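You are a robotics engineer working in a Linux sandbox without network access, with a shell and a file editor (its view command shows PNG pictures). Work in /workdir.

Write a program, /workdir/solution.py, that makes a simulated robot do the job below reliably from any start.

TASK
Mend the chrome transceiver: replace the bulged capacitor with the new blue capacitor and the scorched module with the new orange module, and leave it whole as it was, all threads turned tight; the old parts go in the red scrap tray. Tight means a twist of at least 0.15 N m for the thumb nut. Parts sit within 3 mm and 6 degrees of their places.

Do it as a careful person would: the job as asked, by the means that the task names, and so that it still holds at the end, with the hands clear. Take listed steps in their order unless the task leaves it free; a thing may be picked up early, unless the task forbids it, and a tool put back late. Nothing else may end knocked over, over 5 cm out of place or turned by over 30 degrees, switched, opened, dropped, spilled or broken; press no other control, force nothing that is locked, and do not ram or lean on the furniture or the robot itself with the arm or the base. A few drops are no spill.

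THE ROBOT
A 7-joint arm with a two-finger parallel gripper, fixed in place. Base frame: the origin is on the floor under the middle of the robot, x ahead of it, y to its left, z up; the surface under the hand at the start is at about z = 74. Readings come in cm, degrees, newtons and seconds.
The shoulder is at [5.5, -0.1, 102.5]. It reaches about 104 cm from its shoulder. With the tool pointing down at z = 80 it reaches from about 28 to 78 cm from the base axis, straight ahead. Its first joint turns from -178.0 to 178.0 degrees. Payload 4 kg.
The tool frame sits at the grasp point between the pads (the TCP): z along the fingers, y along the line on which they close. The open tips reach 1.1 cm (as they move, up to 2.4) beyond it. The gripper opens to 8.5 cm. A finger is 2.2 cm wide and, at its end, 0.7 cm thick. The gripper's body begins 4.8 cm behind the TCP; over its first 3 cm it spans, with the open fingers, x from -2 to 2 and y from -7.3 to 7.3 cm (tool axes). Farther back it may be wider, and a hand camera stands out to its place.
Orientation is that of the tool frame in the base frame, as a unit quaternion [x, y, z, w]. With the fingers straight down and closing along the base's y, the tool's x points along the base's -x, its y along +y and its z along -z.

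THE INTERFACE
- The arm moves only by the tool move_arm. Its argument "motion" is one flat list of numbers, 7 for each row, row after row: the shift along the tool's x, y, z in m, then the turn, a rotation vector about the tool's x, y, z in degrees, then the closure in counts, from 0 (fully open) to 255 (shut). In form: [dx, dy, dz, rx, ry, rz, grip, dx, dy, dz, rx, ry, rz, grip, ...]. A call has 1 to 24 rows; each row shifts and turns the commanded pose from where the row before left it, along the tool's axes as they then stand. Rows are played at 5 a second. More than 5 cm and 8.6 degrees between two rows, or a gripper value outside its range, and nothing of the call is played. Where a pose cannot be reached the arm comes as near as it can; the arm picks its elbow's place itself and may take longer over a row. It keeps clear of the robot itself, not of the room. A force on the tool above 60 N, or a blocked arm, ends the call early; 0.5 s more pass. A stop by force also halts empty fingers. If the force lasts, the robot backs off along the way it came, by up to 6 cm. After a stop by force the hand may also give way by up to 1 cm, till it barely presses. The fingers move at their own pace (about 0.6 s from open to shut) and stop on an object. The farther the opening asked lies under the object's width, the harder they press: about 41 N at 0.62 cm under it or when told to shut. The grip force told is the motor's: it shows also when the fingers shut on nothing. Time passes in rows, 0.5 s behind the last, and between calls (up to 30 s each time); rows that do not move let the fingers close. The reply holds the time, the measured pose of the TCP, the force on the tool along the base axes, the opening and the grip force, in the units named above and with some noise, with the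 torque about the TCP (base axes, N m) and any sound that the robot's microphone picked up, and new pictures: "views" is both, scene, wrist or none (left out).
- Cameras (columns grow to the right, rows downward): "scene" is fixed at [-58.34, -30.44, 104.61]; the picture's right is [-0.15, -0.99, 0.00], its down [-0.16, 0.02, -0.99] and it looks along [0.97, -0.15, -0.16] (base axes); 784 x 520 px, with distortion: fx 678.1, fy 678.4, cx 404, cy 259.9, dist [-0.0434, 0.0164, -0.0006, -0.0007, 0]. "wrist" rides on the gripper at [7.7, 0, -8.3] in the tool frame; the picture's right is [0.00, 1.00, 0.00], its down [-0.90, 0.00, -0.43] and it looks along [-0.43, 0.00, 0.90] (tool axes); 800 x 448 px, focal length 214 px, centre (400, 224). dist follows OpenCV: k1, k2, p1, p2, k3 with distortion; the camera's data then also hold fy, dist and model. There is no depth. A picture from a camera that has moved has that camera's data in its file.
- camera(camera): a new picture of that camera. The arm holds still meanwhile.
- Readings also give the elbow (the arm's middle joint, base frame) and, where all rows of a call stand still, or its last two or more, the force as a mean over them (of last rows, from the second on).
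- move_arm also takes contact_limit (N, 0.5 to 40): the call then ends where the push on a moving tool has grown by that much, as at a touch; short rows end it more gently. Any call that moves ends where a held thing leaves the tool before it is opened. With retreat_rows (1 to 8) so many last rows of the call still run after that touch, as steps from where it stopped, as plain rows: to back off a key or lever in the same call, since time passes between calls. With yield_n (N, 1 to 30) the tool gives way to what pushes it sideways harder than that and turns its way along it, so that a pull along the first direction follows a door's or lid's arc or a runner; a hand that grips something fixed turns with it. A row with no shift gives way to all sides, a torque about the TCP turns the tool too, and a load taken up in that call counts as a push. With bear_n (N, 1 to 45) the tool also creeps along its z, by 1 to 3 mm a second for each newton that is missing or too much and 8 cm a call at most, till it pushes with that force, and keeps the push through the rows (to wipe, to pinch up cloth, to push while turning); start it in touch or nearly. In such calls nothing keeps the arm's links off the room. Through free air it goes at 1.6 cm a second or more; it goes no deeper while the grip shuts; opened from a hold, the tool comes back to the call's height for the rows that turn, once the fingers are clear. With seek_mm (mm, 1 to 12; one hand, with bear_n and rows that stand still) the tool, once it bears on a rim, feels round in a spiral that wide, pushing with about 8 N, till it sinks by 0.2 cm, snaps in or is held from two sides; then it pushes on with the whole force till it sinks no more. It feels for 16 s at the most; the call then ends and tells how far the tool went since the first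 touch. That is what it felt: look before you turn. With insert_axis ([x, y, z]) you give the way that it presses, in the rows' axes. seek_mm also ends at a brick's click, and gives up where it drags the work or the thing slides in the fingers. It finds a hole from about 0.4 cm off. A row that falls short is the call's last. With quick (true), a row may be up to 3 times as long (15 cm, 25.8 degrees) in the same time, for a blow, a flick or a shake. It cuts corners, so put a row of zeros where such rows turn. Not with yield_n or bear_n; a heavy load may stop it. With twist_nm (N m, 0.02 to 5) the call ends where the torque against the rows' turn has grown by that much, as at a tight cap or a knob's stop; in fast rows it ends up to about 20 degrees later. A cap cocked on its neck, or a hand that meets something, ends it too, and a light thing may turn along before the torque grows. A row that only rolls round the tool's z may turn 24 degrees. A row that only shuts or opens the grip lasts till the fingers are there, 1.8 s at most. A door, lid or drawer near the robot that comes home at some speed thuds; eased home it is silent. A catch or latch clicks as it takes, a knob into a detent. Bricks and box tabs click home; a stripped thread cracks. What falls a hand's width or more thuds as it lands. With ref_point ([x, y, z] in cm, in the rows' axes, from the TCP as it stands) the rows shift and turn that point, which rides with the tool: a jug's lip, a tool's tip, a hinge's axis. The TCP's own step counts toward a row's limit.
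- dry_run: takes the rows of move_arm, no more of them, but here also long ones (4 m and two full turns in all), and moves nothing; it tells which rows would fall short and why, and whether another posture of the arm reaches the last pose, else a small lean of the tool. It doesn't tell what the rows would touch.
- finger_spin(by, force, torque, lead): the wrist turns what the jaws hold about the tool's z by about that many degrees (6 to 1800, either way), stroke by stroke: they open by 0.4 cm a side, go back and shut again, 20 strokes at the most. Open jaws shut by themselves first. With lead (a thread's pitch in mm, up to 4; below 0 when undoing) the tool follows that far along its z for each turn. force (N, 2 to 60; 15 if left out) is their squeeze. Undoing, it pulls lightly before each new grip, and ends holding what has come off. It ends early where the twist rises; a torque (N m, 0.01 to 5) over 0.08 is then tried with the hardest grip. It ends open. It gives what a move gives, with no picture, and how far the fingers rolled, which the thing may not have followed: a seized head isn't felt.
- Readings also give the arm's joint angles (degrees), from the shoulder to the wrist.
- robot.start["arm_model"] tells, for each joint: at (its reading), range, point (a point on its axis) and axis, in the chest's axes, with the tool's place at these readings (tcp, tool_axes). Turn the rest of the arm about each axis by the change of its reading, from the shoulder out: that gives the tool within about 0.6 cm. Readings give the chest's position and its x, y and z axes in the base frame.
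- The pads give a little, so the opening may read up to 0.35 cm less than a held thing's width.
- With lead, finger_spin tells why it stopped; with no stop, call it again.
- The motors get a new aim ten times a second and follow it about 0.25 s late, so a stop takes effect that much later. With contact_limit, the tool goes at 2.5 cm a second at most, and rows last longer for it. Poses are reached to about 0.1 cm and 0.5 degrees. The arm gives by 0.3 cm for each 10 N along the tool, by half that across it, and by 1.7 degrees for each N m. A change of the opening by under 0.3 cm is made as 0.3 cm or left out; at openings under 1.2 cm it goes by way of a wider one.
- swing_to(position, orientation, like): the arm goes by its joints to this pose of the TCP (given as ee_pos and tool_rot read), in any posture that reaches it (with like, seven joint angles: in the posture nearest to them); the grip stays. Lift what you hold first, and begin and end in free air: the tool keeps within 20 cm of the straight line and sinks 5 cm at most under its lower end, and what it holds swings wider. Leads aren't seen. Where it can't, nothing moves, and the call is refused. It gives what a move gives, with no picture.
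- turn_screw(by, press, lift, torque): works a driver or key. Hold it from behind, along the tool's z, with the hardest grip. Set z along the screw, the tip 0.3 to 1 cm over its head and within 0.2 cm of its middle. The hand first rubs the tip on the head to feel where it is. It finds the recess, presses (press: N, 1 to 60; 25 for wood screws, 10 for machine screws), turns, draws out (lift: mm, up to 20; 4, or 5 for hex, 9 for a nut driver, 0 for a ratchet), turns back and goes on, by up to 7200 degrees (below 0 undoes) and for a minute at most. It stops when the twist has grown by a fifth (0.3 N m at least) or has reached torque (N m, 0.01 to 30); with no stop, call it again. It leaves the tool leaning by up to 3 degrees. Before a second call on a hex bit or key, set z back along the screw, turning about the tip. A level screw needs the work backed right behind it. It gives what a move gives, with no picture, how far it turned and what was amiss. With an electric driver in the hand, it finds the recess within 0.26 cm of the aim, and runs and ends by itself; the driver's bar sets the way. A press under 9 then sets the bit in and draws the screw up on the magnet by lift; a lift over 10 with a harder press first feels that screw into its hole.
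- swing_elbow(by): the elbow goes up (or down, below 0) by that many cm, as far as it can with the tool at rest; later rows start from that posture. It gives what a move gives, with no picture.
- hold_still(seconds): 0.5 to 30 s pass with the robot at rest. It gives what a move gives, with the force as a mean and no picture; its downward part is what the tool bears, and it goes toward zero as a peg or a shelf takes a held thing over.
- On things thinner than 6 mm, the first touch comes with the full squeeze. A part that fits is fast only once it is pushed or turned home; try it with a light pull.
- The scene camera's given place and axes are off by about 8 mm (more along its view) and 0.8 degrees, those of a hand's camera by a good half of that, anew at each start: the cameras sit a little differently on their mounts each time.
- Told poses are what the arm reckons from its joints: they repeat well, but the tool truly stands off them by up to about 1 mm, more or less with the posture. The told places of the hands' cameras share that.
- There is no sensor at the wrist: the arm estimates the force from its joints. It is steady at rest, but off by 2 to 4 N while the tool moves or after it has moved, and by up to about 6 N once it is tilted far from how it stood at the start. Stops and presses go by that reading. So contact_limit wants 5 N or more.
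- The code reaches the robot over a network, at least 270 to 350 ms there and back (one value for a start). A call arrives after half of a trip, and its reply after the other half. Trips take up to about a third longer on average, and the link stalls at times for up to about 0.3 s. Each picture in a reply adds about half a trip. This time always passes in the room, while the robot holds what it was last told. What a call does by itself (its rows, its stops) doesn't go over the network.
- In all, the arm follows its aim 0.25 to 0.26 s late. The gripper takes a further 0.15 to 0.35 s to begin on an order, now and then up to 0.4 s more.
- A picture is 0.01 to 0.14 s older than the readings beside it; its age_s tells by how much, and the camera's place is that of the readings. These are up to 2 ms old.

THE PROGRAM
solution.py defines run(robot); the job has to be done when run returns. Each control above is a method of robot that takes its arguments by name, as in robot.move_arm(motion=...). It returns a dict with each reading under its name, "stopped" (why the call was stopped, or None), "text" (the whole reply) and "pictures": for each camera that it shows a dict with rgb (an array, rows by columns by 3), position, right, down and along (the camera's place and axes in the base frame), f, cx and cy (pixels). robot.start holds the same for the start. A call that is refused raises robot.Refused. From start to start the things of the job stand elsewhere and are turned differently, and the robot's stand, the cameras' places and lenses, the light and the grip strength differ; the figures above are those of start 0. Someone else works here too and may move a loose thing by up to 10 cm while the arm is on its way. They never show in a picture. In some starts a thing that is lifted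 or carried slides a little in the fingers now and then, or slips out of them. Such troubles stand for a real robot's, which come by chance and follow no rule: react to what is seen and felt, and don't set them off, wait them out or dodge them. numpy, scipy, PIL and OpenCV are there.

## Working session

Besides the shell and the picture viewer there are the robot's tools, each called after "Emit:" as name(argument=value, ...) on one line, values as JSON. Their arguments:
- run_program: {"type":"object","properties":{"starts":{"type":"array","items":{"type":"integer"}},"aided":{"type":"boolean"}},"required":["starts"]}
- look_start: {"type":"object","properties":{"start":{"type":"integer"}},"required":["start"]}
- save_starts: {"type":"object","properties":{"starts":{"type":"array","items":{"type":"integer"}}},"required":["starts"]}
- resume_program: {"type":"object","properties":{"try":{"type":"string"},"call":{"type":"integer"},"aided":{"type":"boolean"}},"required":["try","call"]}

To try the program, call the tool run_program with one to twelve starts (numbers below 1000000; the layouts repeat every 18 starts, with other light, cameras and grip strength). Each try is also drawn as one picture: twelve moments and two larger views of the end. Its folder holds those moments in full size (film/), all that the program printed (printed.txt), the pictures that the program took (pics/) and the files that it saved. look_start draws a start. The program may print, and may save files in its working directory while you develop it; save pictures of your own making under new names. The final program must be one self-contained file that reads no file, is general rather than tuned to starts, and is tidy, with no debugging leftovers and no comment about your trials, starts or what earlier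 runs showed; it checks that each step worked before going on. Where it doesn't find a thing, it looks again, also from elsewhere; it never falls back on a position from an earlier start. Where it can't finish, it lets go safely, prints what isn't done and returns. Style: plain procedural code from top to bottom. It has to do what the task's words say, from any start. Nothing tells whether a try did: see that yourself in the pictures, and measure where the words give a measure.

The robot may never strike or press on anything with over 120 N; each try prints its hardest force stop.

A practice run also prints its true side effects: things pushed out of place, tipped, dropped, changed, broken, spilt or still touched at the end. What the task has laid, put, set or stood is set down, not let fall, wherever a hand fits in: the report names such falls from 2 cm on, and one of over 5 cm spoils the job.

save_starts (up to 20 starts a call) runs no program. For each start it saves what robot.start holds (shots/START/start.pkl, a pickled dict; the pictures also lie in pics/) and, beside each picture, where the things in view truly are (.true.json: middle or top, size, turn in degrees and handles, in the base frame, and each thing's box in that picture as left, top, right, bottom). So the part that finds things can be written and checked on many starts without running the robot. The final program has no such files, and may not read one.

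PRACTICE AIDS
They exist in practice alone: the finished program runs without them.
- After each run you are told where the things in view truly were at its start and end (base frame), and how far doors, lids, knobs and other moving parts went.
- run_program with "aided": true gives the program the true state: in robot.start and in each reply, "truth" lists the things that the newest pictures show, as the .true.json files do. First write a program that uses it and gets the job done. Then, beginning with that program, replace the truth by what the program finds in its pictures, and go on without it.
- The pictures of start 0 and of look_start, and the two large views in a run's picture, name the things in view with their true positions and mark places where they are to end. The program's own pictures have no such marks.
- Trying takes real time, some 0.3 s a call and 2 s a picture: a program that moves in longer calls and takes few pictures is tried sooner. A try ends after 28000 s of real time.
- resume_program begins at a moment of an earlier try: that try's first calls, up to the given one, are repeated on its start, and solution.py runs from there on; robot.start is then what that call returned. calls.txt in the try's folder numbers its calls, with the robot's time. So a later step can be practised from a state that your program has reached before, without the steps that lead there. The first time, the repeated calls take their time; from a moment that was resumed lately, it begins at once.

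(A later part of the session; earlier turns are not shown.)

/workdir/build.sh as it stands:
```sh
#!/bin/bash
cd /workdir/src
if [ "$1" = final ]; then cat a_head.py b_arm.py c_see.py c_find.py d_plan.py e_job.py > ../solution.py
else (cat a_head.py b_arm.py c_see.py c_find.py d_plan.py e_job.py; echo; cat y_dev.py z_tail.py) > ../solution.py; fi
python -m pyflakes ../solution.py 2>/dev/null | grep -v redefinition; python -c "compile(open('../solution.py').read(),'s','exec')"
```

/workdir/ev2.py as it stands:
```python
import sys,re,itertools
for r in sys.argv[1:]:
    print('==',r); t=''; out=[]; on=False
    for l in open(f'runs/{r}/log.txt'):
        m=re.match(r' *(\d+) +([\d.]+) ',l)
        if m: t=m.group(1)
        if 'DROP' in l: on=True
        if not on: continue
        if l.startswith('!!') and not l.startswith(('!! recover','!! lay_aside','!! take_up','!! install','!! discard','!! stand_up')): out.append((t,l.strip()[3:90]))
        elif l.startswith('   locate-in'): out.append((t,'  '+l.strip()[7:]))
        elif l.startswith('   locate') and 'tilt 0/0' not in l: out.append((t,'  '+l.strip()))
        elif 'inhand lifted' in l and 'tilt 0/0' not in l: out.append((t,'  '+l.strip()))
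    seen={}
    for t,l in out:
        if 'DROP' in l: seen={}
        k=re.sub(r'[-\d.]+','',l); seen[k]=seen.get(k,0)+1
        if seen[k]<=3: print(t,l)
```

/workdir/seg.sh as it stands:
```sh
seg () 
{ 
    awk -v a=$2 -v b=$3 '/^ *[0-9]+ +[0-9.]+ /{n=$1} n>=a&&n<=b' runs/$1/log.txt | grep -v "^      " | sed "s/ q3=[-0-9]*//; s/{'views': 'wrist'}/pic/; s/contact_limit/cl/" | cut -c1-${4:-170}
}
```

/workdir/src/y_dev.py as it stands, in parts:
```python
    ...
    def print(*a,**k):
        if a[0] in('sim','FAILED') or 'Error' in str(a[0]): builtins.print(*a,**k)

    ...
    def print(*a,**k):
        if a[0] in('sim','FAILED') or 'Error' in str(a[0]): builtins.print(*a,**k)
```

```bash
cd /workdir && cat src/e_job.py
```

```text
# ---------------------------------------------------------------- taking and putting parts

def approach(goal, opening, feel_from=3.5, short_by=0.25):
    """Bring the open fingers down round a part."""
    open_to(opening)
    travel(at_height(goal, CRUISE))
    move(at_height(goal, min(goal[2, 3] + feel_from, CRUISE)))
    if lower(goal, 0.0, step=0.4) > short_by:
        raise Mishap("the fingers came down on something")


def grip(name, frame, width):
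    """Shut the fingers on the part that rests at frame. Its width is a number, or the least and the most."""
    found = shut()
    if not np.min(width) - 0.35 < found < np.max(width) + 0.35:
        open_to(found + 1.0)
        raise Mishap(f"the fingers did not get the {name}")
    if is_round(name) and is_upright(frame):
        frame = pose(*frame[:3, 3], yaw_of(tool()) + 180)
    S.held, S.held_width, S.grasp, S.way = name, found, inv(tool()) @ frame, pose()
    S.place.pop(name, None)
    S.seated.discard(name)


def let_go(play_room=1.0):
    """Open the fingers and go up; a finger that lies under the part is drawn out first."""
    S.pinched_along[S.held] = S.aim[:3, 1]
    open_to(S.held_width + play_room)
    if abs(S.aim[2, 1]) > 0.5:
        move(S.aim @ pose(z=-3), step=0.4)
    rise()


def seat_grasp(name):
    return seat_of(name) @ hand_pose(0, 0, PARTS[name].hold, 0)


def take_out(name):
    """Lift a part from its seat in the transceiver."""
    if name in NUTS:
        return unscrew(name)
    find_chassis()
    part = PARTS[name]
    approach(seat_grasp(name), part.pinch + 1.0)
    grip(name, seat_of(name), part.pinch)
    move(raised(S.aim, part.lead_in + 0.6), step=0.3)
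    rise()


def feel_top(top):
    """Feel with the shut fingertips for the top of what is under the hand. Gives how far over top it lies."""
    goal = at_height(S.aim, top + FINGERTIP)
    shut()
    move(raised(goal, 1.8))
    height = lower(raised(goal, -0.6), 0.6 + 0.2) - 0.6
    rise()
    return height


def check_can():
    """The can looks the same from above either way up, so feel whether it is open on top."""
    frame = S.place["can"]
    top = frame[2, 3] + PARTS["can"].size[2]
    goals = [hand_pose(*frame[:2, 3], top + FINGERTIP, yaw_of(frame) % 180 + turn) for turn in (0, 90, 180, 270)]
    for goal in [goal for goal in goals if hand_room(goal, 0, obstacles("can")) > 0.3][:1]:
        travel(at_height(goal, CRUISE))
        if feel_top(top) < -0.4:
            S.place["can"] = turned_over("can", frame, pose(roll=180))


def draw_out(start, end):
    """Press the shut fingertips on a part, and draw it along under them."""
    shut()
    travel(at_height(start, CRUISE))
    move(raised(start, 5))
    lower(raised(start, -0.8), 1.6)
    rest(bear_n=5)
    move(at_height(end, S.aim[2, 3]), step=0.3, bear_n=5)
    S.aim = tool()
    rise()


def seize(name, frame, grasps, rough=False):
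    """Pick up a loose part by the best of the grasps, which it gives. With rough, its pose is not well known."""
    grasp, opening = best_grasp(name, frame, grasps, (3.0, 2.0, 1.2, 0.6) if rough else (1.2, 0.6))
    tight = grasp is None or grasp.cost > AWKWARD or hand_room(grasp.goal, opening, obstacles(name)) < 0.25
    if rough and tight and name != "cover" and len(S.missed) % 3 < 2:
        stroke = best_stroke(name, frame)
        if stroke is not None:
            S.missed.append(stroke[1])
            draw_out(*stroke)
            raise Mishap(f"the {name} had to be drawn into the open")
    if grasp is None:
        raise Mishap(f"the hand has no room to take the {name}")
    if grasp.cost > 0:
        S.missed.append(grasp.goal)
    if rough or grasp.cost >= PLAIN:
        approach(grasp.goal, opening, feel_from=8, short_by=1.2)
        grip(name, raised(frame, tool()[2, 3] - grasp.goal[2, 3]), (THINNEST, opening))
        start = S.aim
        if not move(raised(start, 3), step=0.2, contact_limit=7):
            move(start, step=0.2, contact_limit=7)
            S.place[name] = frame
            let_go()
            raise Mishap(f"the {name} is caught")
    else:
        approach(grasp.goal, opening)
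        grip(name, frame, grasp.width)
    S.way, S.missed = grasp.way, []
    rise()
    return grasp


def take_up(name):
    """Pick a part from the bench. Tells whether it now sits in the hand as it must for putting it in."""
    find_chassis()
    locate(name)
    if name == "can" and name in S.tumbled and is_upright(S.place[name]):
        check_can()
    frame = S.place[name]
    return seize(name, frame, [*useful_grasps(name, frame), *plain_grasps(name, frame)]).cost == 0


def recover(name):
    """Find a part that has fallen, and take it in hand unless it can be measured where it lies."""
    frame = find_fallen_cover() if name == "cover" else find_change(name)
    if frame is None:
        return locate(name)
    spot = middle_of(name, frame)[:2]
    on_bench = clearance(np.array([[*spot, BENCH]]), [(S.chassis, *CHASSIS)]) > 0
    if name != "cover" and (on_bench or len(S.missed) % 4 == 3):
        measured = measure(name, spot, 4.5) if on_bench else None
        measured = find(name) if measured is None else measured
        if measured is not None:
            return remember(name, measured)
    seize(name, frame, (upright_grasps if name == "cover" else plain_grasps)(name, frame), rough=True)


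def set_down(name, frame, slack=1.2):
    """Stand the held part at frame, feeling for what is under it."""
    goal = frame @ inv(S.grasp)
    travel(at_height(goal, CRUISE))
    move(raised(goal, 3.5))
    if lower(raised(goal, -0.8), 0.8 + slack) > 0.8 + slack:
        S.fixtures.append(boxes_of(name, frame)[0])
        raise Mishap(f"something is in the way of the {name}")
    S.place[name] = frame
    let_go()


def park(name):
    """Set the held part down on a free piece of the bench: the way that was planned, or else as it is held."""
    frame = free_spot(name, S.grasp, S.held_width + 1.0, S.way)
    if frame is None:
        frame = free_spot(name, S.grasp, S.held_width + 1.0, resting(name, S.aim @ S.grasp))
    if frame is None:
        raise Stuck(f"there is no free place for the {name}")
    set_down(name, frame)
    S.kept_for.pop(name, None)


def over_seat(name):
    """The tool pose that puts the held part into its seat, the way round that suits the arm."""
    for turn in (0, 180):
        goal = seat_of(name) @ pose(yaw=turn) @ inv(S.grasp)
        if posture(at_height(goal, CRUISE), FULL_STRETCH) is not None:
            return goal
    raise Mishap(f"the seat of the {name} is out of reach")


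def touch_seat(name, goal):
    """Bring the held part down towards goal till it touches. Gives the height that is left."""
    move(raised(goal, PARTS[name].lead_in + 1.0))
    left = lower(raised(goal, -0.6), 0.6 + PARTS[name].rests) - 0.6
    if left < -0.4:
        raise Mishap(f"the seat of the {name} is not where it was")
    return left


def insert(name):
    """Lower the held part into its seat, feeling round for it where the part stops short."""
    goal, rests = over_seat(name), PARTS[name].rests
    travel(at_height(goal, CRUISE))
    for shift in AIMS:
        if touch_seat(name, goal @ pose(*shift)) < rests:
            return
        feel_in(9)
        if tool()[2, 3] - goal[2, 3] < rests + SLIDE:
            return
        move(raised(S.aim, 1.0), step=0.3)
    raise Mishap(f"the {name} does not go in")


def snap_in(name):
    """Push the held part into its socket till it is heard to snap home."""
    goal, S.snapped = over_seat(name), False
    travel(at_height(goal, CRUISE))
    for shift in AIMS[:2]:
        touch_seat(name, goal @ pose(*shift))
        for _ in range(3):
            if S.snapped or not feel_in(22):
                break
        if S.snapped:
            return
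        move(raised(S.aim, 1.0), step=0.3)
    raise Mishap(f"the {name} does not snap in")


def sits_home(name):
    """Feel whether the part under the hand is all the way down in its seat."""
    return abs(feel_top(seat_of(name)[2, 3] + (HANDLE if name == "cover" else PARTS[name].size)[2])) < 0.3


def spin(by, torque, lead):
    S.held = None
    text = note(S.robot.finger_spin(by=by, torque=torque, lead=lead, force=20))["text"]
    S.aim = tool()
    S.grip = int(round(254 * (1 - S.reply["width"] / FULL_OPENING)))
    return text


def unscrew(name):
    """Turn a nut off its stud and lift it."""
    part = PARTS[name]
    for rounds in range(6):
        find_chassis()
        approach(raised(seat_grasp(name), min(0.2 * rounds, 0.4)), part.pinch + 1.3)
        if "come off" in spin(-900, 1.0, -PITCH):
            grip(name, at_height(seat_of(name), S.aim[2, 3] - part.hold), part.pinch)
            rise()
            return
    raise Mishap(f"the {name} does not come off")


def screw_down(name):
    """Turn the nut that is between the fingers down till the twist has risen. Tells whether it did."""
    for rounds in range(5):
        if rounds:
            find_chassis()
            approach(raised(seat_grasp(name), max(0.4 - 0.2 * rounds, 0)), PARTS[name].pinch + 1.3)
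        tight = "rose to the torque" in spin(900, TIGHT, PITCH)
        rise()
        if tight:
            return True
    return False


# ---------------------------------------------------------------- the job

def persist(step, *arguments):
    """Do a step, and begin it afresh after a mishap."""
    for _ in range(10):
        try:
            rise()
            if S.fallen and not S.held:
                recover(S.fallen)
            S.fallen = None
            return step(*arguments)
        except (Mishap, S.robot.Refused) as mishap:
            print(f"{mishap}: trying again")
    raise Stuck("a step failed again and again")


def keep_room():
    """Set room aside on the bench for the large parts."""
    for name in ("cover", "speaker", "can"):
        frame = free_spot(name, inv(seat_grasp(name)) @ seat_of(name), PARTS[name].pinch + 1.0, pose())
        if frame is not None:
            S.kept_for[name] = frame


def stand_up(name):
    """See that a part stands upright on the bench."""
    for _ in range(6):
        if S.held != name:
            locate(name)
            if is_upright(S.place[name]):
                return
            take_up(name)
        park(name)
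    raise Mishap(f"the {name} does not stand")


def lay_aside(name):
    """Move a part from the transceiver to the bench."""
    if name in S.seated:
        take_out(name)
    if S.held == name:
        park(name)
    locate(name)


def discard(name):
    """Move an old part from its socket into the scrap tray."""
    locate("tray")
    fell, S.tumbled = name in S.tumbled, S.tumbled - {name}
    if name in S.seated:
        take_out(name)
    elif S.held != name and (fell or not in_tray(name)):
        take_up(name)
    if S.held == name:
        set_down(name, tray_spot(name))
    locate("tray")
    if not in_tray(name):
        locate(name)
    if not in_tray(name):
        raise Mishap(f"the {name} is not in the tray")
    S.done.add(name)


def fetch(name):
    """Get a part into the hand with a fresh, straight grip, by way of a free place where it is hard to take."""
    if name in S.seated:
        take_out(name)
    for _ in range(8):
        if S.held == name:
            park(name)
        if take_up(name):
            return
    raise Stuck(f"the {name} cannot be taken straight")


def install(name):
    """Fit a part from the bench into the transceiver, and check that it is home."""
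    fetch(name)
    if name in LATCHED:
        snap_in(name)
    else:
        insert(name)
    S.seated.add(name)
    if name not in NUTS:
        let_go(0.8)
    elif not screw_down(name):
        raise Mishap(f"the {name} does not get tight")
    if name not in LATCHED and not sits_home(name):
        raise Mishap(f"the {name} is not home")
    S.done.add(name)


def mend():
    persist(find_transceiver)
    persist(survey)
    keep_room()
    persist(stand_up, "new capacitor")
    for name in (*NUTS, "cover", "can", "speaker"):
        persist(lay_aside, name)
    for kind in ("capacitor", "module"):
        persist(discard, "old " + kind)
        persist(install, "new " + kind)
    for name in ("speaker", "can", "cover", *NUTS):
        persist(install, name)


def withdraw():
    """Set down what is still in the hand, and move the hand clear."""
    if S.held:
        try:
            park(S.held)
        except (Mishap, Stuck):
            if S.held:
                lower(at_height(S.aim, BENCH + FINGERTIP), np.inf)
                let_go()
    rise(CRUISE + 4)


def run(robot):
    S.robot, S.reply = robot, robot.start
    S.world, S.mount, S.gains = np.eye(4), np.eye(4), np.ones(3, np.float32)
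    S.shoulder = np.array(robot.start["chest position"]) + robot.start["arm_model"]["point"][1]
    S.aim, S.leftmost, S.grip, S.held, S.fallen, S.snapped = tool(), 180, 0, None, None, False
    S.place, S.kept_for, S.pinched_along, S.fixtures, S.missed, S.tumbled, S.done = {}, {}, {}, [], [], set(), set()
    S.seated = {name for name in PARTS if not name.startswith("new")}
    try:
        mend()
    except Exception as trouble:
        print("Giving up:", trouble)
    try:
        withdraw()
    except (Mishap, robot.Refused) as mishap:
        print("The hand may not be clear:", mishap)
    for name in PARTS:
        if name not in S.done:
            print(f"Not done: the {name} is not", "in the scrap tray" if name.startswith("old") else "fitted and checked")
```

```bash
cd /workdir && cat src/c_see.py
```

```text
# ---------------------------------------------------------------- pictures

# What a thing shows of itself: the tone of its pixels and its convex pieces. Of a chrome thing only
# the top counts, since its sides mirror the bench.
LOOKS = {
    "cover": ("thing", [rectangle(21.5, 16.4, 1.4)]),
    "fallen cover": ("grey", [rectangle(21.5, 16.4, 1.4)]),
    "far cover": ("dim", [rectangle(21.5, 16.4, 1.4)]),
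    "chassis": ("green", [rectangle(20.4, 15.75, 6.0)]),
    "nut": ("grey", [circle(2.7, 1.8, 2.5)]),
    "tipped nut": ("grey", [circle(2.7, NUT_NECK[1], 2.5), circle(NUT_NECK[0], 0, NUT_NECK[1])]),
    "speaker": ("grey", [rectangle(6.0, 4.4, 0.2, 1.5), rectangle(10.2, 2.2, 0.2)]),
    "tipped speaker": ("grey", [rectangle(6.0, 4.4, 0.2, 1.6), rectangle(10.2, 2.2, 0, 0.2)]),
    "can": ("grey", [rectangle(4.9, 4.1, 3.1)]),
    "can on end": ("grey", [rectangle(0, 4.1, 0, 3.1) - (2.45, 0, 0)]),
    "can on side": ("grey", [rectangle(4.9, 0, 0, 3.1) + (0, 2.05, 0)]),
    "new capacitor": ("grey", [circle(1.45, 2.4)]),
    "tipped capacitor": ("blue", [circle(1.8, PINS, 2.35)]),
    "old capacitor": ("dull", [circle(1.8, 0, 2.6)]),
    "tipped old capacitor": ("dull", [circle(1.8, PINS, 2.55)]),
    "new module": ("orange", [rectangle(3.0, 2.0, 0, 2.4)]),
    "tipped module": ("orange", [rectangle(3.0, 2.0, PINS, 2.4)]),
    "old module": ("dull", [rectangle(3.0, 2.0, 0, 2.4)]),
    "tray": ("red", [rectangle(*TRAY[:2], TRAY[2])]),
    "block": ("wood", [rectangle(*BLOCK[:2], 0, BLOCK[2])]),
}


def ways_to_rest(name):
    """The ways in which a thing may come to rest: (its looks, its pose on the level z = 0, the turns to try)."""
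    on_end, on_side, inverted, half_turn = pose(tilt=90), pose(roll=90), pose(tilt=180), range(0, 180, 6)
    ways = [("nut" if name in NUTS else name, pose(), [0] if is_round(name) else half_turn)]
    if name in NUTS:
        ways += [("tipped nut", inverted, [0])]
        ways += [("tipped nut", turn, [yaw - 15, yaw, yaw + 15]) for turn in (on_end, pose(tilt=63)) for yaw in range(0, 360, 45)]
    elif name == "new capacitor":
        ways += [("tipped capacitor", on_end, half_turn), ("tipped capacitor", inverted, [0])]
    elif name == "old capacitor":
        ways += [("tipped old capacitor", on_end, half_turn)]
    elif name.endswith("module"):
        ways += [("tipped module" if name == "new module" else name, turn, half_turn) for turn in (on_end, on_side)]
    elif name == "can":
        ways += [("can on end", on_end, half_turn), ("can on side", on_side, half_turn)]
    elif name == "speaker":
        ways += [("tipped speaker", turn, half_turn) for turn in (inverted, on_side, pose(yaw=180) @ on_side)]
    return [(kind, resting(name, turn), yaws) for kind, turn, yaws in ways]


def view_of(reply):
    """The hand camera's picture in a reply, with what is needed to measure in it."""
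    picture = reply["pictures"]["wrist"]
    told = np.eye(4)
    told[:3] = np.column_stack([picture[key] for key in ("right", "down", "along", "position")])
    return SimpleNamespace(rgb=picture["rgb"].astype(np.float32), told=told, focal=picture["f"], tones={},
                           middle=np.array([picture["cx"], picture["cy"]]) - 0.5, opening=reply["width"],
                           from_tool=inv(told) @ S.world @ tool(), aim=S.aim)


def camera_of(view):
    return inv(S.world) @ view.told @ S.mount


def pixels_of(view, points, camera=None):
    local = carried(inv(camera_of(view) if camera is None else camera), points)
    return view.focal * local[..., :2] / np.maximum(local[..., 2:], 0.5) + view.middle


def sample(image, pixels):
    pixels = np.clip(pixels, -100, 2000).astype(np.float32)
    return cv2.remap(image, pixels[..., 0], pixels[..., 1], cv2.INTER_LINEAR)


def ramp(value, low, high):
    return np.clip((value - low) / (high - low), 0, 1)


def balance_colours(view):
    """Set the gains that give the blue bench its standard tint, whatever the light."""
    colours = cv2.blur(view.rgb, (5, 5))[::4, ::4].reshape(-1, 3) + 6
    red, green, blue = colours.T
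    blueness = (blue - red) / (blue + red)
    likely = (blueness > 0.08) & (blueness < 0.3) & (blue > 1.03 * green) & (green > 50)
    if likely.sum() > 200:
        bench = colours[likely & (abs(blueness - np.percentile(blueness[likely], 65)) < 0.015)]
        S.gains = (BENCH_TINT / np.median(bench / bench[:, 1:2], axis=0)).astype(np.float32)


def tone_of(view, tone):
    """For each pixel, from 0 to 1, how well it has the named tone."""
    if not view.tones:
        red, green, blue = ((cv2.GaussianBlur(view.rgb, (0, 0), 0.8) + 6) * S.gains).transpose(2, 0, 1)
        blueness, redness = (blue - red) / (blue + red), (red - green) / (red + green)
        yellowing = (green - blue) / np.maximum(red - blue, 10)
        tones = view.tones
        tones["green"] = ramp((green - np.maximum(red, blue)) / green, 0.03, 0.18)
        tones["blue"] = ramp((blue - green) / blue, 0.27, 0.4)
        tones["bare"] = ramp(blueness, 0.15, 0.19) * ramp((blue - green) / blue, 0.06, 0.1) * (1 - tones["blue"])
        tones["thing"] = ramp(blueness, 0.18, 0.09)
        tones["warmth"], tones["light"] = ramp(blueness, 0, -1) + 0.01, green / 255
        warm = ramp(blueness, -0.08, -0.18)
        tones["grey"] = tones["thing"] * (1 - warm) * (1 - tones["green"])
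        tones["red"] = ramp(redness, 0.12, 0.25) * ramp(yellowing, 0.25, 0.12)
        tones["wood"] = warm * ramp(yellowing, 0.15, 0.3)
        orange = tones["wood"] * np.maximum(ramp(redness, 0.1, 0.16), ramp(yellowing, 0.57, 0.5))
        level = np.average(blue, weights=tones["bare"] + 1e-6)
        glare = ramp(np.minimum(red, blue) / level, 1.0, 1.2)
        tones["bench"] = tones["bare"] * ramp((blue - green) / blue, 0.26, 0.22) * ramp(blue / level, 0.45, 0.6)
        tones["dim"] = tones["grey"] * (1 - 0.7 * ramp(np.minimum(red, blue) / level, 1.1, 1.35))
        tones["orange"] = np.maximum(orange, glare * cv2.dilate(orange, np.ones((25, 25))))
        tones["blue"] = np.maximum(tones["blue"], ramp((blue - green) / blue, 0.19, 0.23) * ramp((blue - green) / level, 0.25, 0.32))
        tones["dull"] = 1 - np.maximum(tones["red"], tones["bare"])
    return view.tones[tone]


def changes_between(view, earlier, contrast):
    """For each pixel, from 0 to 1, how far it differs by that contrast from an earlier view from the same place."""
    now, before = (cv2.GaussianBlur(each.rgb, (0, 0), 1.0) + 10 for each in (view, earlier))
    now *= np.median(before / now, axis=(0, 1))
    near = np.ones((3, 3))
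    ratio = np.maximum(now / cv2.dilate(before, near), cv2.erode(before, near) / now).max(axis=2)
    return ramp(ratio - 1, contrast / 3, contrast)


def fill_hull(mask, pixels, value=0):
    cv2.fillConvexPoly(mask, cv2.convexHull(np.clip(pixels, -3000, 3000).round().astype(np.int32)), value)


def clear_of(view, boxes=()):
    """Mask of the pixels that show neither the hand nor one of the boxes."""
    mask = np.ones(view.rgb.shape[:2], np.float32)
    points = hand_points(view.opening)
    fingers, knuckles = points[:, 2] > -2, (points[:, 2] < -1) & (points[:, 2] > -7.5)
    palm = knuckles & (points[:, 2] < -4.6)
    for part in [part & (side * points[:, 1] > 0) for part in (fingers, knuckles) for side in (-1, 1)] + [palm]:
        fill_hull(mask, pixels_of(view, carried(view.from_tool, points[part]), S.mount))
    mask = cv2.erode(mask, np.ones((9, 9)), borderValue=0)
    for frame, length, width, height in boxes:
        fill_hull(mask, pixels_of(view, carried(frame, rectangle(length + 0.3, width + 0.3, 0, height))))
    return mask


def ground_grid(corner, cell, shape, z):
    columns, rows = np.meshgrid(np.arange(shape[1]), np.arange(shape[0]))
    return np.dstack([corner[0] + cell * columns, corner[1] + cell * rows, np.full(shape, z)])


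def search(view, kind, near, radius, yaws, boxes=(), tone=None):
    """Slide and turn the thing's outline over the picture. Gives how well it fits at best, and where."""
    tone = tone or LOOKS[kind][0]
    pieces = [carried(pose(*-near[:2, 3], 0) @ near, piece) for piece in LOOKS[kind][1]]
    level = pieces[0][:, 2].max() * 0.75 + pieces[0][:, 2].min() * 0.25
    eye = camera_of(view)[:3, 3] - (*near[:2, 3], 0)
    outlines = [[eye[:2] + (carried(pose(yaw=yaw), piece) - eye)[:, :2] * (eye[2] - level) / (eye[2] - piece[:, 2:])
                 for piece in pieces] for yaw in yaws]
    extent = max(norm(piece, axis=1).max() for outline in outlines for piece in outline)
    cell, border = max(extent / 36, 0.1), 0.7 + extent / 12
    half, reach = int((extent + border) / cell) + 1, int(radius / cell)
    size = 2 * (half + reach) + 1
    corner = near[:2, 3] - cell * (half + reach)
    pixels = pixels_of(view, ground_grid(corner, cell, (size, size), level))
    seen = sample(clear_of(view, boxes), pixels)
    shown = sample(tone_of(view, tone), pixels) * seen
    if S.bench is not None:
        over_bench = np.zeros_like(shown)
        fill_hull(over_bench, (S.bench - corner) / cell, 1)
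        shown *= over_bench
    best = -1.0, near
    for yaw, outline in zip(yaws, outlines):
        inside = np.zeros((2 * half + 1, 2 * half + 1), np.uint8)
        for piece in outline:
            fill_hull(inside, piece / cell + half, 1)
        around = (cv2.distanceTransform(1 - inside, cv2.DIST_L2, 3) * cell < border) & (inside == 0)
        fit = 0
        for region, sign in ((inside, 1), (around, -1)):
            weights = (region / region.sum()).astype(np.float32)
            share = cv2.matchTemplate(seen, weights, cv2.TM_CCORR)
            unseen = np.maximum(0.6 - share, 0)
            fit = fit + sign * (cv2.matchTemplate(shown, weights, cv2.TM_CCORR) + unseen * (sign < 0)) / (share + unseen)
        _, top, _, (column, row) = cv2.minMaxLoc(fit)
        if top > best[0]:
            spot = near[:2, 3] + cell * (np.array([column, row]) - reach)
            best = top, pose(*spot, 0, yaw) @ pose(*-near[:2, 3], 0) @ near
    return best


def outline_of(view, pieces, frame):
    """Points on the thing's outline as the view shows it, in the thing's frame, and the way out at each."""
    flat = [pixels_of(view, carried(frame, piece)).astype(np.float32) for piece in pieces]
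    points, normals = [], []
    for index, piece in enumerate(pieces):
        corners = cv2.convexHull(flat[index], returnPoints=False).ravel()
        for first, second in zip(corners, np.roll(corners, -1)):
            side = flat[index][second] - flat[index][first]
            count = int(np.clip(norm(side) / 3, 1, 60))
            for share in (np.arange(count) + 0.5) / count:
                points.append(piece[first] + share * (piece[second] - piece[first]))
                normals.append(np.array([side[1], -side[0]]) / max(norm(side), 1e-6))
    points, normals = np.array(points), np.array(normals)
    outside = pixels_of(view, carried(frame, points)) + normals
    free = [all(cv2.pointPolygonTest(cv2.convexHull(piece), tuple(map(float, spot)), False) < 0 for piece in flat)
            for spot in outside]
    return points[free], normals[free]


def edges_of(view, pieces, tone, frame, reach, mask):
    """Where the picture has the outline's points, up to reach pixels off. Also gives how many are in view."""
    points, normals = outline_of(view, pieces, frame)
    pixels = pixels_of(view, carried(frame, points))
    steps = np.arange(-reach - 3, reach + 3.1, 0.5)
    lines = pixels[:, None] + steps[:, None] * normals[:, None]
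    colours = sum(sample(view.rgb, lines + side * normals[:, None, ::-1] * (1, -1)) for side in (-1, 0, 1)) / 3
    if tone == "green":
        colours = colours @ [[-1], [2], [-1]]
    slope = norm(colours[:, 8:-4] - colours[:, 4:-8], axis=2)
    in_view = sample(mask, lines)
    in_view = np.minimum(in_view[:, :-12], in_view[:, 12:]) > 0.9
    tones = sample(tone_of(view, tone), lines)
    change = np.maximum(tones[:, :-12] - tones[:, 12:], 0) * in_view
    rows, at = np.arange(len(points)), np.argmax((np.sqrt(slope) * change)[:, 1:-1], axis=1) + 1
    for _ in range(3):
        at = np.clip(at + np.sign(slope[rows, at + 1] - slope[rows, at - 1]).astype(int)
                     * (np.maximum(slope[rows, at + 1], slope[rows, at - 1]) > slope[rows, at]), 1, slope.shape[1] - 2)
    before, peak, after = (slope[rows, at + k] for k in (-1, 0, 1))
    found = (change[rows, at] > 0.3) & (peak > 5) & (peak >= np.maximum(before, after))
    offsets = steps[at + 6] + 0.25 * (after - before) / np.maximum(2 * peak - before - after, 1e-6)
    edges = (pixels + offsets[:, None] * normals)[found]
    return points[found], edges, normals[found], in_view[:, in_view.shape[1] // 2].sum()


def twist(values):
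    result = pose(*values[:3])
    result[:3, :3] = Rotation.from_rotvec(values[3:], degrees=True).as_matrix()
    return result


def fit_outline(views, kind, frame, reaches=(5, 3, 2), boxes=(), tone=None, rise_by=0.0, lean_by=0.0, calibrate=False):
    """Fit a thing's outline to the edges in the views. Gives its pose and the share of the outline that agrees.

    The thing slides and turns on its level; it may also be off in height by rise_by and lean by
    lean_by. With calibrate, the camera's true seat on the hand is worked out at the same time.
    """
    tone, pieces = tone or LOOKS[kind][0], LOOKS[kind][1]
    masks = [clear_of(view, boxes) for view in views]
    start, mount = frame, S.mount
    spread = np.array([5, 5, rise_by, lean_by, lean_by, 30] + calibrate * [0.5, 0.5, 0.5, 0.5, 0.5, 0.5])

    def placed(values):
        values = values * spread
        about = pose(*start[:3, 3])
        return about @ twist(values[:6]) @ inv(about) @ start, mount @ twist(values[6:]) if calibrate else mount

    def misses(values):
        thing, seat = placed(values)
        return np.concatenate([((pixels_of(view, carried(thing, points), inv(S.world) @ view.told @ seat) - edges)
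                                * normals).sum(axis=1) for view, (points, edges, normals, _) in zip(views, matches)])

    values = np.zeros(len(spread))
    for reach in reaches:
        matches = [edges_of(view, pieces, tone, frame, reach, mask) for view, mask in zip(views, masks)]
        for _ in range(4):
            miss = misses(values)
            slopes = np.column_stack([(misses(values + 1e-3 * unit) - miss) / 1e-3 for unit in np.eye(len(values))])
            weighted = slopes.T / (1 + (miss / (0.25 * reach)) ** 2) / 4
            values = values - np.linalg.solve(weighted @ slopes + np.eye(len(values)), weighted @ miss + values)
        frame, S.mount = placed(values)
    return frame, (abs(misses(values)) < 1.2).sum() / max(sum(match[3] for match in matches), 8)




def edge_maps(view, blur, boxes):
    """For twelve directions, how plainly an edge runs that way at each pixel that shows none of the boxes."""
    light, mask, maps = np.log(cv2.GaussianBlur(view.rgb, (0, 0), 0.8) + 20), clear_of(view, boxes), []
    rightward, downward = (cv2.Sobel(light, cv2.CV_32F, *order) / 8 for order in ((1, 0), (0, 1)))
    for angle in np.radians(np.arange(0, 180, 15)):
        across, along = (abs(downward * np.cos(way) - rightward * np.sin(way)).max(axis=2) for way in (angle, angle + np.pi / 2))
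        maps.append(cv2.GaussianBlur(ramp(across - 2 * along, 0.005, 0.03) * mask, (0, 0), blur).astype(np.float16))
    return np.array(maps)


def rate_boxes(view, maps, size, axes, middles):
    """For each pose of a box, how well the view bears out the edges that face the camera."""
    faces = np.array([(first * np.eye(3)[axis - 1], second * np.eye(3)[axis - 2])
                      for axis, first, second in product(range(3), (-1, 1), (-1, 1))])
    ends = (faces.sum(axis=1)[:, None] + [[-1], [1]] * np.cross(faces[:, 0], faces[:, 1])[:, None]) * size / 2
    eyes = np.einsum("nji,nj->ni", axes, camera_of(view)[:3, 3] - middles)
    facing = (np.einsum("ni,eki->nek", eyes, faces) > abs(faces) @ size / 2).any(axis=2)
    ends = pixels_of(view, np.einsum("nji,eki->nekj", axes, ends) + middles[:, None, None])
    runs = ends[:, :, 1] - ends[:, :, 0]
    ways = np.round(np.arctan2(runs[..., 1], runs[..., 0]) * len(maps) / np.pi).astype(int) % len(maps)
    pixels = np.round(ends[:, :, :1] + np.linspace(0.1, 0.9, 6)[:, None] * runs[:, :, None]).astype(int)
    pixels = np.clip(pixels, 0, np.array(maps.shape[:0:-1]) - 1)
    weights = facing * norm(runs, axis=2)
    return (maps[ways[..., None], pixels[..., 1], pixels[..., 0]].mean(axis=2) * weights).sum(axis=1) / weights.sum(axis=1)


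def fit_box(views, size, spots, boxes):
    """Fit a box that lies anyhow to the edges in the views. Gives how well it fits, and its pose.

    It begins with poses at random, their lowest corners at the level of the spots, and improves the best ones.
    """
    chance, size, floor = np.random.default_rng(0), np.array(size), spots[:, 2].min() - 0.2

    def placed(trials):
        axes = Rotation.from_rotvec(trials[:, 3:] / 3).as_matrix()
        heights = np.maximum(trials[:, 2], floor) + abs(axes[:, 2]) @ size / 2
        return axes, np.column_stack([trials[:, :2], heights])

    def rate(trials):
        return np.mean([rate_boxes(view, each, size, *placed(trials)) for view, each in zip(views, maps)], axis=0)

    trials = np.hstack([spots, 3 * Rotation.from_quat(chance.normal(size=(len(spots), 4))).as_rotvec()])
    for blur, count, step in ((3, 600, 0.3), (2, 150, 0.15), (1, 30, 0.06)):
        maps = [edge_maps(view, blur, boxes) for view in views]
        trials = trials[np.argsort(-np.concatenate([rate(batch) for batch in np.array_split(trials, 50)]))[:count]]
        scores = rate(trials)
        for _ in range(60):
            others = trials + chance.normal(0, step, trials.shape) * chance.uniform(0.2, 1, (count, 1))
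            rated = rate(others)
            trials, scores = np.where((rated > scores)[:, None], others, trials), np.maximum(rated, scores)
    axes, middles = placed(trials)
    frame = pose(*middles[scores.argmax()])
    frame[:3, :3] = axes[scores.argmax()]
    return scores.max(), frame @ pose(roll=180 * (frame[2, 2] < 0)) @ pose(z=-size[2] / 2)
```

```bash
cd /workdir && ls runs | tail -30; for r in 054_start15 054_start13 054_start17; do echo == $r; python ev2.py $r | tail -40; done
```

```text
052_start16
052_start2
052_start3
052_start4
052_start5
052_start7
052_start8
052_start9
053_start1
053_start10
053_start11
053_start14
053_start16
053_start2
053_start3
053_start4
053_start5
053_start7
053_start8
053_start9
054_start0
054_start1
054_start12
054_start13
054_start15
054_start17
054_start2
054_start4
054_start5
054_start6
== 054_start15
== 054_start15
147 DROP speaker -3.09 0.28 89.00 yaw -82.7
152   in speaker -1.63 2.02 76.70 yaw 101.9 err -0.43 0.04 -0.95 dyaw 1.8 tilt 35/180
160   inhand lifted speaker [ 0.43 -0.06 -1.35] tilt 90/180 dyaw 5.8 w 1.67
429 RESULT speaker FAILED
== 054_start13
== 054_start13
149 DROP speaker -5.52 3.05 89.00 yaw -101.0
154   in speaker -6.56 2.55 77.20 yaw -96.0 err -0.59 0.09 0.00 dyaw -16.1 tilt 90/90
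162 seize the speaker had to be drawn into the open
165   in speaker -7.08 1.70 77.20 yaw 84.0 err -0.35 -0.02 0.00 dyaw 0.8 tilt 90/90
173   inhand lifted speaker [ 0.    0.18 -0.  ] tilt 94/90 dyaw -0.2 w 1.55
182   locate speaker -9.93 -15.01 76.20 yaw -96.0 moved 0.2 err -0.05 0.08 0.00 dyaw -0.1 tilt 90/90
182 RESULT speaker aside
188   locate speaker -9.95 -14.97 76.20 yaw -95.5 moved 0.0 err -0.07 0.11 0.00 dyaw 0.4 tilt 90/90
195   inhand lifted speaker [-0.07  0.07 -0.03] tilt 91/90 dyaw 8.4 w 1.68
224 RESULT speaker ok
234 DROP speaker -4.10 1.20 87.60 yaw -90.0
240   in speaker -6.25 1.54 77.20 yaw -71.9 err -0.32 -0.20 0.00 dyaw 4.0 tilt 90/90
248 seize the speaker had to be drawn into the open
251   in speaker -5.82 0.41 77.20 yaw -71.9 err -0.18 -0.07 -0.00 dyaw 3.0 tilt 90/90
260 seize the speaker is caught
263   in speaker -6.67 0.41 77.20 yaw -59.9 err -0.11 -0.23 0.00 dyaw 1.0 tilt 90/90
271   inhand lifted speaker [-0.21 -0.1   0.01] tilt 90/90 dyaw 19.2 w 1.72
280   locate speaker -11.81 -15.68 76.20 yaw 119.3 moved 0.3 err 0.01 0.09 0.00 dyaw 0.1 tilt 90/90
280 RESULT speaker aside
286   locate speaker -11.83 -15.69 76.20 yaw 119.3 moved 0.0 err -0.01 0.08 0.00 dyaw 0.2 tilt 90/90
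293   inhand lifted speaker [-0.07 -0.05 -0.03] tilt 89/90 dyaw 2.2 w 1.68
312   inhand lifted speaker [ 0.03 -0.    0.04] tilt 1/0 dyaw -0.0 w 4.4
322 RESULT speaker ok
332 DROP speaker -3.63 2.00 84.37 yaw -86.5
338   in speaker 0.60 2.38 77.20 yaw 72.0 err 1.08 -0.37 0.30 dyaw -3.1 tilt 146/90
344 seize the fingers did not get the speaker
348   in speaker -0.19 2.58 76.70 yaw 79.2 err -0.10 0.10 -0.25 dyaw 0.1 tilt 172/180
356   inhand lifted speaker [-0.26 -0.21 -0.36] tilt 173/180 dyaw -8.9 w 4.72
365   locate speaker -11.21 -15.18 75.70 yaw 89.7 moved 0.3 err -0.06 0.10 0.05 dyaw -0.4 tilt 180/180
365 RESULT speaker aside
371   locate speaker -11.21 -15.19 75.70 yaw 89.8 moved 0.0 err -0.05 0.10 0.05 dyaw -0.3 tilt 180/180
379   inhand lifted speaker [-0.02 -0.04 -0.08] tilt 180/180 dyaw -0.3 w 4.4
== 054_start17
== 054_start17
149 DROP speaker -4.57 -1.02 89.00 yaw -99.0
154   in speaker -5.69 0.83 77.20 yaw -92.9 err -0.19 -0.13 -0.00 dyaw 2.0 tilt 90/90
160 seize the speaker slipped out of the fingers
164   in speaker -5.55 2.67 77.20 yaw -92.9 err -0.19 0.02 -0.00 dyaw -2.0 tilt 90/90
172 seize the speaker had to be drawn into the open
175   in speaker -5.55 1.11 77.20 yaw -92.9 err -0.12 -0.20 -0.00 dyaw 2.0 tilt 90/90
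183   inhand lifted speaker [ 0.14 -0.02 -0.1 ] tilt 90/90 dyaw 11.0 w 1.68
192   locate speaker 0.92 -14.90 76.20 yaw -92.2 moved 0.1 err 0.04 -0.04 0.00 dyaw 0.8 tilt 90/90
192 RESULT speaker aside
198   locate speaker 0.93 -14.92 76.20 yaw -92.3 moved 0.0 err 0.05 -0.05 0.00 dyaw 0.6 tilt 90/90
205   inhand lifted speaker [-0.02 -0.02  0.  ] tilt 89/90 dyaw -1.4 w 1.68
224   inhand lifted speaker [-0.08  0.   -0.05] tilt 1/0 dyaw -0.1 w 4.41
234 RESULT speaker ok
244 DROP speaker -4.07 2.51 88.59 yaw -85.3
249   in speaker -1.03 2.12 77.20 yaw 111.0 err 0.32 0.01 -0.00 dyaw -0.1 tilt 90/90
257   inhand lifted speaker [ 0.18 -0.11 -0.02] tilt 89/90 dyaw 0.9 w 1.5
266   locate speaker -0.76 -15.20 76.20 yaw 111.1 moved 0.1 err 0.14 -0.06 0.00 dyaw 0.1 tilt 90/90
266 RESULT speaker aside
272   locate speaker -0.76 -15.22 76.20 yaw 111.1 moved 0.0 err 0.14 -0.08 0.00 dyaw 0.1 tilt 90/90
279   inhand lifted speaker [ 0.06  0.04 -0.07] tilt 90/90 dyaw 16.2 w 1.68
298   inhand lifted speaker [-0.13  0.02 -0.07] tilt 1/0 dyaw -0.2 w 4.41
308 RESULT speaker ok
318 DROP speaker -3.96 1.25 89.00 yaw -89.8
323   in speaker 2.25 1.43 77.20 yaw -96.0 err 1.25 -0.34 0.20 dyaw -3.0 tilt 145/90
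329 seize the fingers did not get the speaker
333   in speaker -0.55 2.16 76.70 yaw 84.1 err 0.14 0.02 -0.25 dyaw 0.1 tilt 173/180
341 seize the speaker had to be drawn into the open
344   in speaker -0.63 0.85 76.70 yaw 84.9 err 0.06 -0.01 -0.25 dyaw -0.1 tilt 173/180
352   inhand lifted speaker [ 0.08  0.01 -0.24] tilt 174/180 dyaw -0.1 w 4.48
```

```bash
cd /workdir && . ./seg.sh && cat runs/054_start15/printed.txt | grep -v "^ " | grep -iv "^[0-9]* *\(locate\|DROP\)" | tail -30; seg 054_start15 160 230 150 | head -90
```

```text
FAILED speaker
sim 1430.2 real 2050 cpu 191
 160  788.8 move_  -1.98   3.43  88.88 y 102 l 15 w1.67 F[ 0 -1  1] pic 
   inhand lifted speaker [ 0.43 -0.06 -1.35] tilt 90/180 dyaw 5.8 w 1.67
 161  792.2 swing  35.64 -15.55  89.05 y 102 l 15 w1.67 F[-2  0  1]  
 162  793.4 move_  35.63 -15.51  81.01 y 102 l 15 w1.67 F[ 0 -2  1]  
 163  798.3 move_  35.56 -15.54  77.62 y 102 l 15 w1.67 F[ 0 -2  3] {'cl': 6} STOP
   set_down speaker 0.18
 164  800.1 move_  35.56 -15.54  77.59 y 102 l 15 w2.73 F[ 0 -1  2]  
 165  801.5 move_  35.62 -15.59  88.97 y 102 l 15 w2.73 F[-1  0  1]  
 166  803.6 swing  30.94 -23.75  88.98 y  90 l  6 w2.73 F[ 0 -1  2]  
 167  804.8 move_  30.95 -23.75  88.97 y  90 l  6 w2.73 F[ 0 -1  2] pic 
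 168  807.6 swing  40.74 -22.60  88.94 y  90 l  6 w2.73 F[-1  0  1]  
 169  808.8 move_  40.72 -22.56  89.00 y  90 l  6 w2.73 F[-1  0  2] pic 
 170  812.8 swing  30.96 -29.79  89.04 y  90 l  6 w2.73 F[1 0 2]  
 171  814.0 move_  30.97 -29.78  89.02 y  90 l  6 w2.73 F[1 0 2] pic 
 172  817.4 swing  40.65 -22.43  88.99 y  90 l  6 w2.73 F[-1 -2  2]  
 173  818.6 move_  40.64 -22.43  88.99 y  90 l  6 w2.73 F[-1 -1  1] pic 
 174  821.3 swing  30.81 -22.49  88.92 y  90 l  6 w2.73 F[-1 -1  2]  
 175  822.5 move_  30.81 -22.46  88.97 y  90 l  6 w2.73 F[-1 -1  2] pic 
 176  826.6 swing  22.00  -8.75 100.86 y  90 l  6 w2.73 F[-1 -1  0]  
 177  827.9 move_  22.04  -8.78 100.89 y  90 l  6 w2.73 F[-1 -1  0] pic 
 178  832.3 swing  30.51 -22.83  88.93 y  90 l  6 w2.73 F[0 1 0]  
 179  833.5 move_  30.52 -22.83  88.93 y  90 l  6 w2.73 F[0 1 1] pic 
 180  837.1 swing  40.69 -22.44  89.04 y  90 l  6 w2.73 F[-1  0  1]  
 181  838.3 move_  40.69 -22.44  89.01 y  90 l  6 w2.73 F[-1  0  1] pic 
 182  843.5 swing  -0.02 -12.76 101.00 y  90 l  6 w2.73 F[0 0 0]  
 183  844.7 move_   0.01 -12.75 100.98 y  90 l  6 w2.73 F[0 0 0] pic 
 184  849.4 swing -21.94  -8.75 100.99 y  90 l  6 w2.73 F[1 0 2]  
 185  850.6 move_ -21.94  -8.75 100.99 y  90 l  6 w2.73 F[1 0 2] pic 
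 186  854.4 swing -18.18  -0.86  89.02 y  90 l  6 w2.73 F[0 0 1]  
 187  855.6 move_ -18.18  -0.85  89.02 y  90 l  6 w2.73 F[0 0 1] pic 
 188  857.5 swing -11.39  -0.86  89.06 y  90 l  6 w2.73 F[0 0 0]  
 189  858.7 move_ -11.44  -0.79  89.06 y  90 l  6 w2.73 F[0 0 1] pic 
 190  861.1 swing -21.42  -0.81  89.03 y  90 l  6 w2.73 F[0 0 2]  
 191  862.3 move_ -21.42  -0.81  89.02 y  90 l  6 w2.73 F[0 0 2] pic 
!! lay_aside the speaker is nowhere to be seen
>> lay_aside speaker
 192  868.4 swing  30.99 -23.79  88.91 y  90 l  6 w2.73 F[-1 -1  1]  
 193  869.6 move_  30.99 -23.79  88.94 y  90 l  6 w2.73 F[-1 -1  1] pic 
 194  872.4 swing  40.75 -22.56  88.91 y  90 l  6 w2.73 F[ 0 -1  1]  
 195  873.6 move_  40.71 -22.52  88.97 y  90 l  6 w2.73 F[0 0 1] pic 
 196  877.7 swing  30.94 -29.78  89.03 y  90 l  6 w2.73 F[ 1 -1  2]  
 197  878.9 move_  30.97 -29.77  89.00 y  90 l  6 w2.73 F[ 1 -1  2] pic 
 198  882.5 swing  40.69 -22.46  88.93 y  90 l  6 w2.73 F[-1 -2  1]  
 199  883.7 move_  40.66 -22.43  88.97 y  90 l  6 w2.73 F[-1 -2  1] pic 
 200  885.8 swing  30.69 -22.41  88.97 y  90 l  6 w2.73 F[ 0 -2  0]  
 201  887.1 move_  30.73 -22.40  88.97 y  90 l  6 w2.73 F[ 0 -2  0] pic 
 202  891.2 swing  21.98  -8.79 100.96 y  90 l  6 w2.73 F[ 0 -1  2]  
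 203  892.4 move_  21.99  -8.79 100.96 y  90 l  6 w2.73 F[ 0 -1  2] pic 
 204  897.2 swing  30.57 -22.89  88.97 y  90 l  6 w2.73 F[ 0 -1  2]  
 205  898.5 move_  30.55 -22.86  88.95 y  90 l  6 w2.73 F[0 0 2] pic 
 206  901.5 swing  40.77 -22.61  88.91 y  90 l  6 w2.73 F[-1  0  1]  
 207  902.8 move_  40.74 -22.59  89.00 y  90 l  6 w2.73 F[-1  0  1] pic 
 208  907.9 swing  -0.04 -12.75 100.93 y  90 l  6 w2.73 F[ 0 -1  1]  
 209  909.1 move_  -0.00 -12.74 100.91 y  90 l  6 w2.73 F[ 0 -1  1] pic 
 210  913.3 swing  11.76 -13.74  88.92 y  90 l  6 w2.73 F[0 0 0]  
 211  914.5 move_  11.73 -13.73  88.99 y  90 l  6 w2.73 F[0 0 0] pic 
 212  918.6 swing -22.03  -8.82 100.92 y  90 l  6 w2.73 F[-1  0  1]  
 213  919.8 move_ -21.99  -8.80 100.94 y  90 l  6 w2.73 F[-1  0  1] pic 
 214  923.4 swing -17.28  -0.80  88.95 y  90 l  6 w2.73 F[0 0 3]  
 215  924.6 move_ -17.36  -0.75  89.02 y  90 l  6 w2.73 F[0 0 3] pic 
 216  926.6 swing -12.09  -0.79  89.01 y  90 l  6 w2.73 F[ 0 -1  1]  
 217  927.8 move_ -12.09  -0.79  88.96 y  90 l  6 w2.73 F[ 0 -1  1] pic 
 218  929.5 swing -22.09  -0.80  88.98 y  90 l  6 w2.73 F[-1 -1  0]  
 219  930.7 move_ -22.08  -0.80  89.00 y  90 l  6 w2.73 F[ 0 -1  1] pic 
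!! lay_aside the speaker is nowhere to be seen
>> lay_aside speaker
 220  936.5 swing  30.99 -23.82  89.02 y  90 l  6 w2.73 F[-1  0  1]  
 221  937.7 move_  30.98 -23.81  88.99 y  90 l  6 w2.73 F[-1  0  1] pic 
 222  940.7 swing  40.73 -22.54  88.90 y  90 l  6 w2.73 F[-1 -1  1]  
 223  941.9 move_  40.76 -22.54  88.96 y  90 l  6 w2.73 F[-1 -1  1] pic 
 224  946.0 swing  30.98 -29.80  89.03 y  90 l  6 w2.73 F[1 0 1]  
 225  947.2 move_  31.01 -29.80  88.99 y  90 l  6 w2.73 F[1 0 1] pic 
 226  950.7 swing  40.76 -22.44  88.94 y  90 l  6 w2.73 F[-1 -2  2]  
 227  951.9 move_  40.71 -22.42  88.99 y  90 l  6 w2.73 F[-1 -2  2] pic 
 228  954.0 swing  30.67 -22.42  89.00 y  90 l  6 w2.73 F[ 0 -1  1]  
 229  955.2 move_  30.69 -22.42  88.98 y  90 l  6 w2.73 F[ 0 -1  1] pic 
 230  959.3 swing  21.95  -8.74 100.89 y  90 l  6 w2.73 F[-1 -1  2]  
```

```bash
cd /workdir && python - <<'E'
import re
for f in 'a_head b_arm c_see c_find d_plan e_job'.split():
    s=open(f'src/{f}.py').read()
    s=re.sub(r'\n{4,}','\n\n\n',s)
    s=s.rstrip('\n')+('\n' if f=='e_job' else '\n\n\n')
    open(f'src/{f}.py','w').write(s)
E
./build.sh final; wc solution.py; awk 'length>135' solution.py | wc -l; grep -n "^# ---" solution.py; diff <(cat final_050.py) solution.py | grep -c '^[<>]'; cp -r src src_055; cp solution.py cand_055.py
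```

```text
 1638  9995 75137 solution.py
0
80:# ---------------------------------------------------------------- geometry
175:# ---------------------------------------------------------------- the arm
347:# ---------------------------------------------------------------- pictures
671:# ---------------------------------------------------------------- finding things
1008:# ---------------------------------------------------------------- room for the hand and the parts
1256:# ---------------------------------------------------------------- taking and putting parts
1503:# ---------------------------------------------------------------- the job
128
```

```bash
cd /workdir && ls runs/054_start15/pics | grep wrist.png | awk -F_ '$1>=160 && $1<=180' ; python - <<'E'
import cv2,glob,numpy as np
fs=sorted(glob.glob('runs/054_start15/pics/*wrist.png'))
print(len(fs), fs[-3:])
E
cat rp.py | head -60
```

```text
161_wrist.png
163_wrist.png
177_wrist.png
171 ['runs/054_start15/pics/461_wrist.png', 'runs/054_start15/pics/463_wrist.png', 'runs/054_start15/pics/465_wrist.png']
# replay recorded shots through the current vision code
from vt import *
import vt,re,sys
exec(open('/workdir/src/e_job.py').read())
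Q=[]; VIEWS=[]
def nxt(*a,**k):
    s=Q.pop(0); keep=S.place; v=mkview(s); VIEWS.append(v); return v
vt.open_to=lambda w:None; vt.look=nxt; vt.snap=nxt; vt.travel=lambda g:None
OUT=[]
_settle=settle
def settle2(views,name,kind,frame):
    r=_settle(views,name,kind,frame); OUT.append('%s/t%.0f %.2f'%(kind[:10],tip_of(frame),r[1])); return r
vt.settle=settle2
_cot=colour_on_top
def cot(v,n,F):
    r=_cot(v,n,F); OUT.append('col t%.0f %.2f'%(tip_of(F),r)); return r
vt.colour_on_top=cot
def tr(s,name,near):
    c=[(norm(carried(inv(S.world),np.array(t['centre']))-near),t) for t in s['truth'] or [] if t['name']==TN[name] and 'centre' in t]
    if not c: return np.full(3,np.nan),{'tilt':None,'yaw':0}
    t=min(c,key=lambda a:a[0])[1]
    return carried(inv(S.world),np.array(t['centre'])),t
def at(run,call,tag):
    L=shots(run); i=[k for k,s in enumerate(L) if s['call']>=call and s['tag'].startswith(tag)][0]
    S.bare=np.load(f'runs/{run}/bare.npy')
    a=[s for s in L[:i] if s['tag'].startswith('find_chassis')][-1]; va=load(a); e=va,places()
    load(L[i]); S.earlier=e; Q[:]=L[i:]; VIEWS.clear(); OUT.clear(); return L[i]
def report(s,name,F):
    if F is None: print('   none',OUT); return
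    c,t=tr(s,name,middle_of(name,F)); print('   true',c,'err',middle_of(name,F)-c,'tilt',t['tilt'],round(tip_of(F)),'z',F[:3,2],OUT)
def try_grasp(name,F,grasps,rooms=(1.2,.6)):
    S.missed=[]; t0=time.process_time()
    try: g,o=best_grasp(name,F,grasps,rooms); print('   grasp',show(g.goal),'lean %.0f w %.1f o %.1f cost %.2f %.0fs'%(lean_of(g.goal),g.width,o,g.cost,time.process_time()-t0)); return g
    except Mishap as e: print('  ',e)
def meas(run,call,name,radius=12):
    s=at(run,call,'measure'); print(run,s['call'],name)
    near=middle_of(name,S.place[name]) if name in S.place else camera_of(mkview(s))[:3,3]
    c,t=tr(s,name,near)
    F=measure(name,c[:2],radius); report(s,name,F)
    if F is not None: try_grasp(name,F,[*useful_grasps(name,F),*plain_grasps(name,F)])
    return F
def chg(run,call,name):
    s=at(run,call,'find_change'); print(run,s['call'],name,'change')
    F=find_change(name); report(s,name,F)
    if F is not None: try_grasp(name,F,plain_grasps(name,F),(3,2,1.2,.6))
    return F
def crop(v,p,half=40,scale=3):
    c=pixels_of(v,np.array(p)).astype(int); im=(255*np.clip(v.rgb*S.gains/255,0,1)**0.75).astype(np.uint8)[:,:,::-1]
    im=np.pad(im,((600,600),(600,600),(0,0)))[600+c[1]-half:600+c[1]+half,600+c[0]-half:600+c[0]+half]
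    return cv2.resize(im,(128*scale,128*scale),interpolation=cv2.INTER_CUBIC)
def tags(run,a,b): print(run,' '.join('%d:%s'%(s['call'],s['tag'][:7]) for s in shots(run) if a<=s['call']<=b))
```

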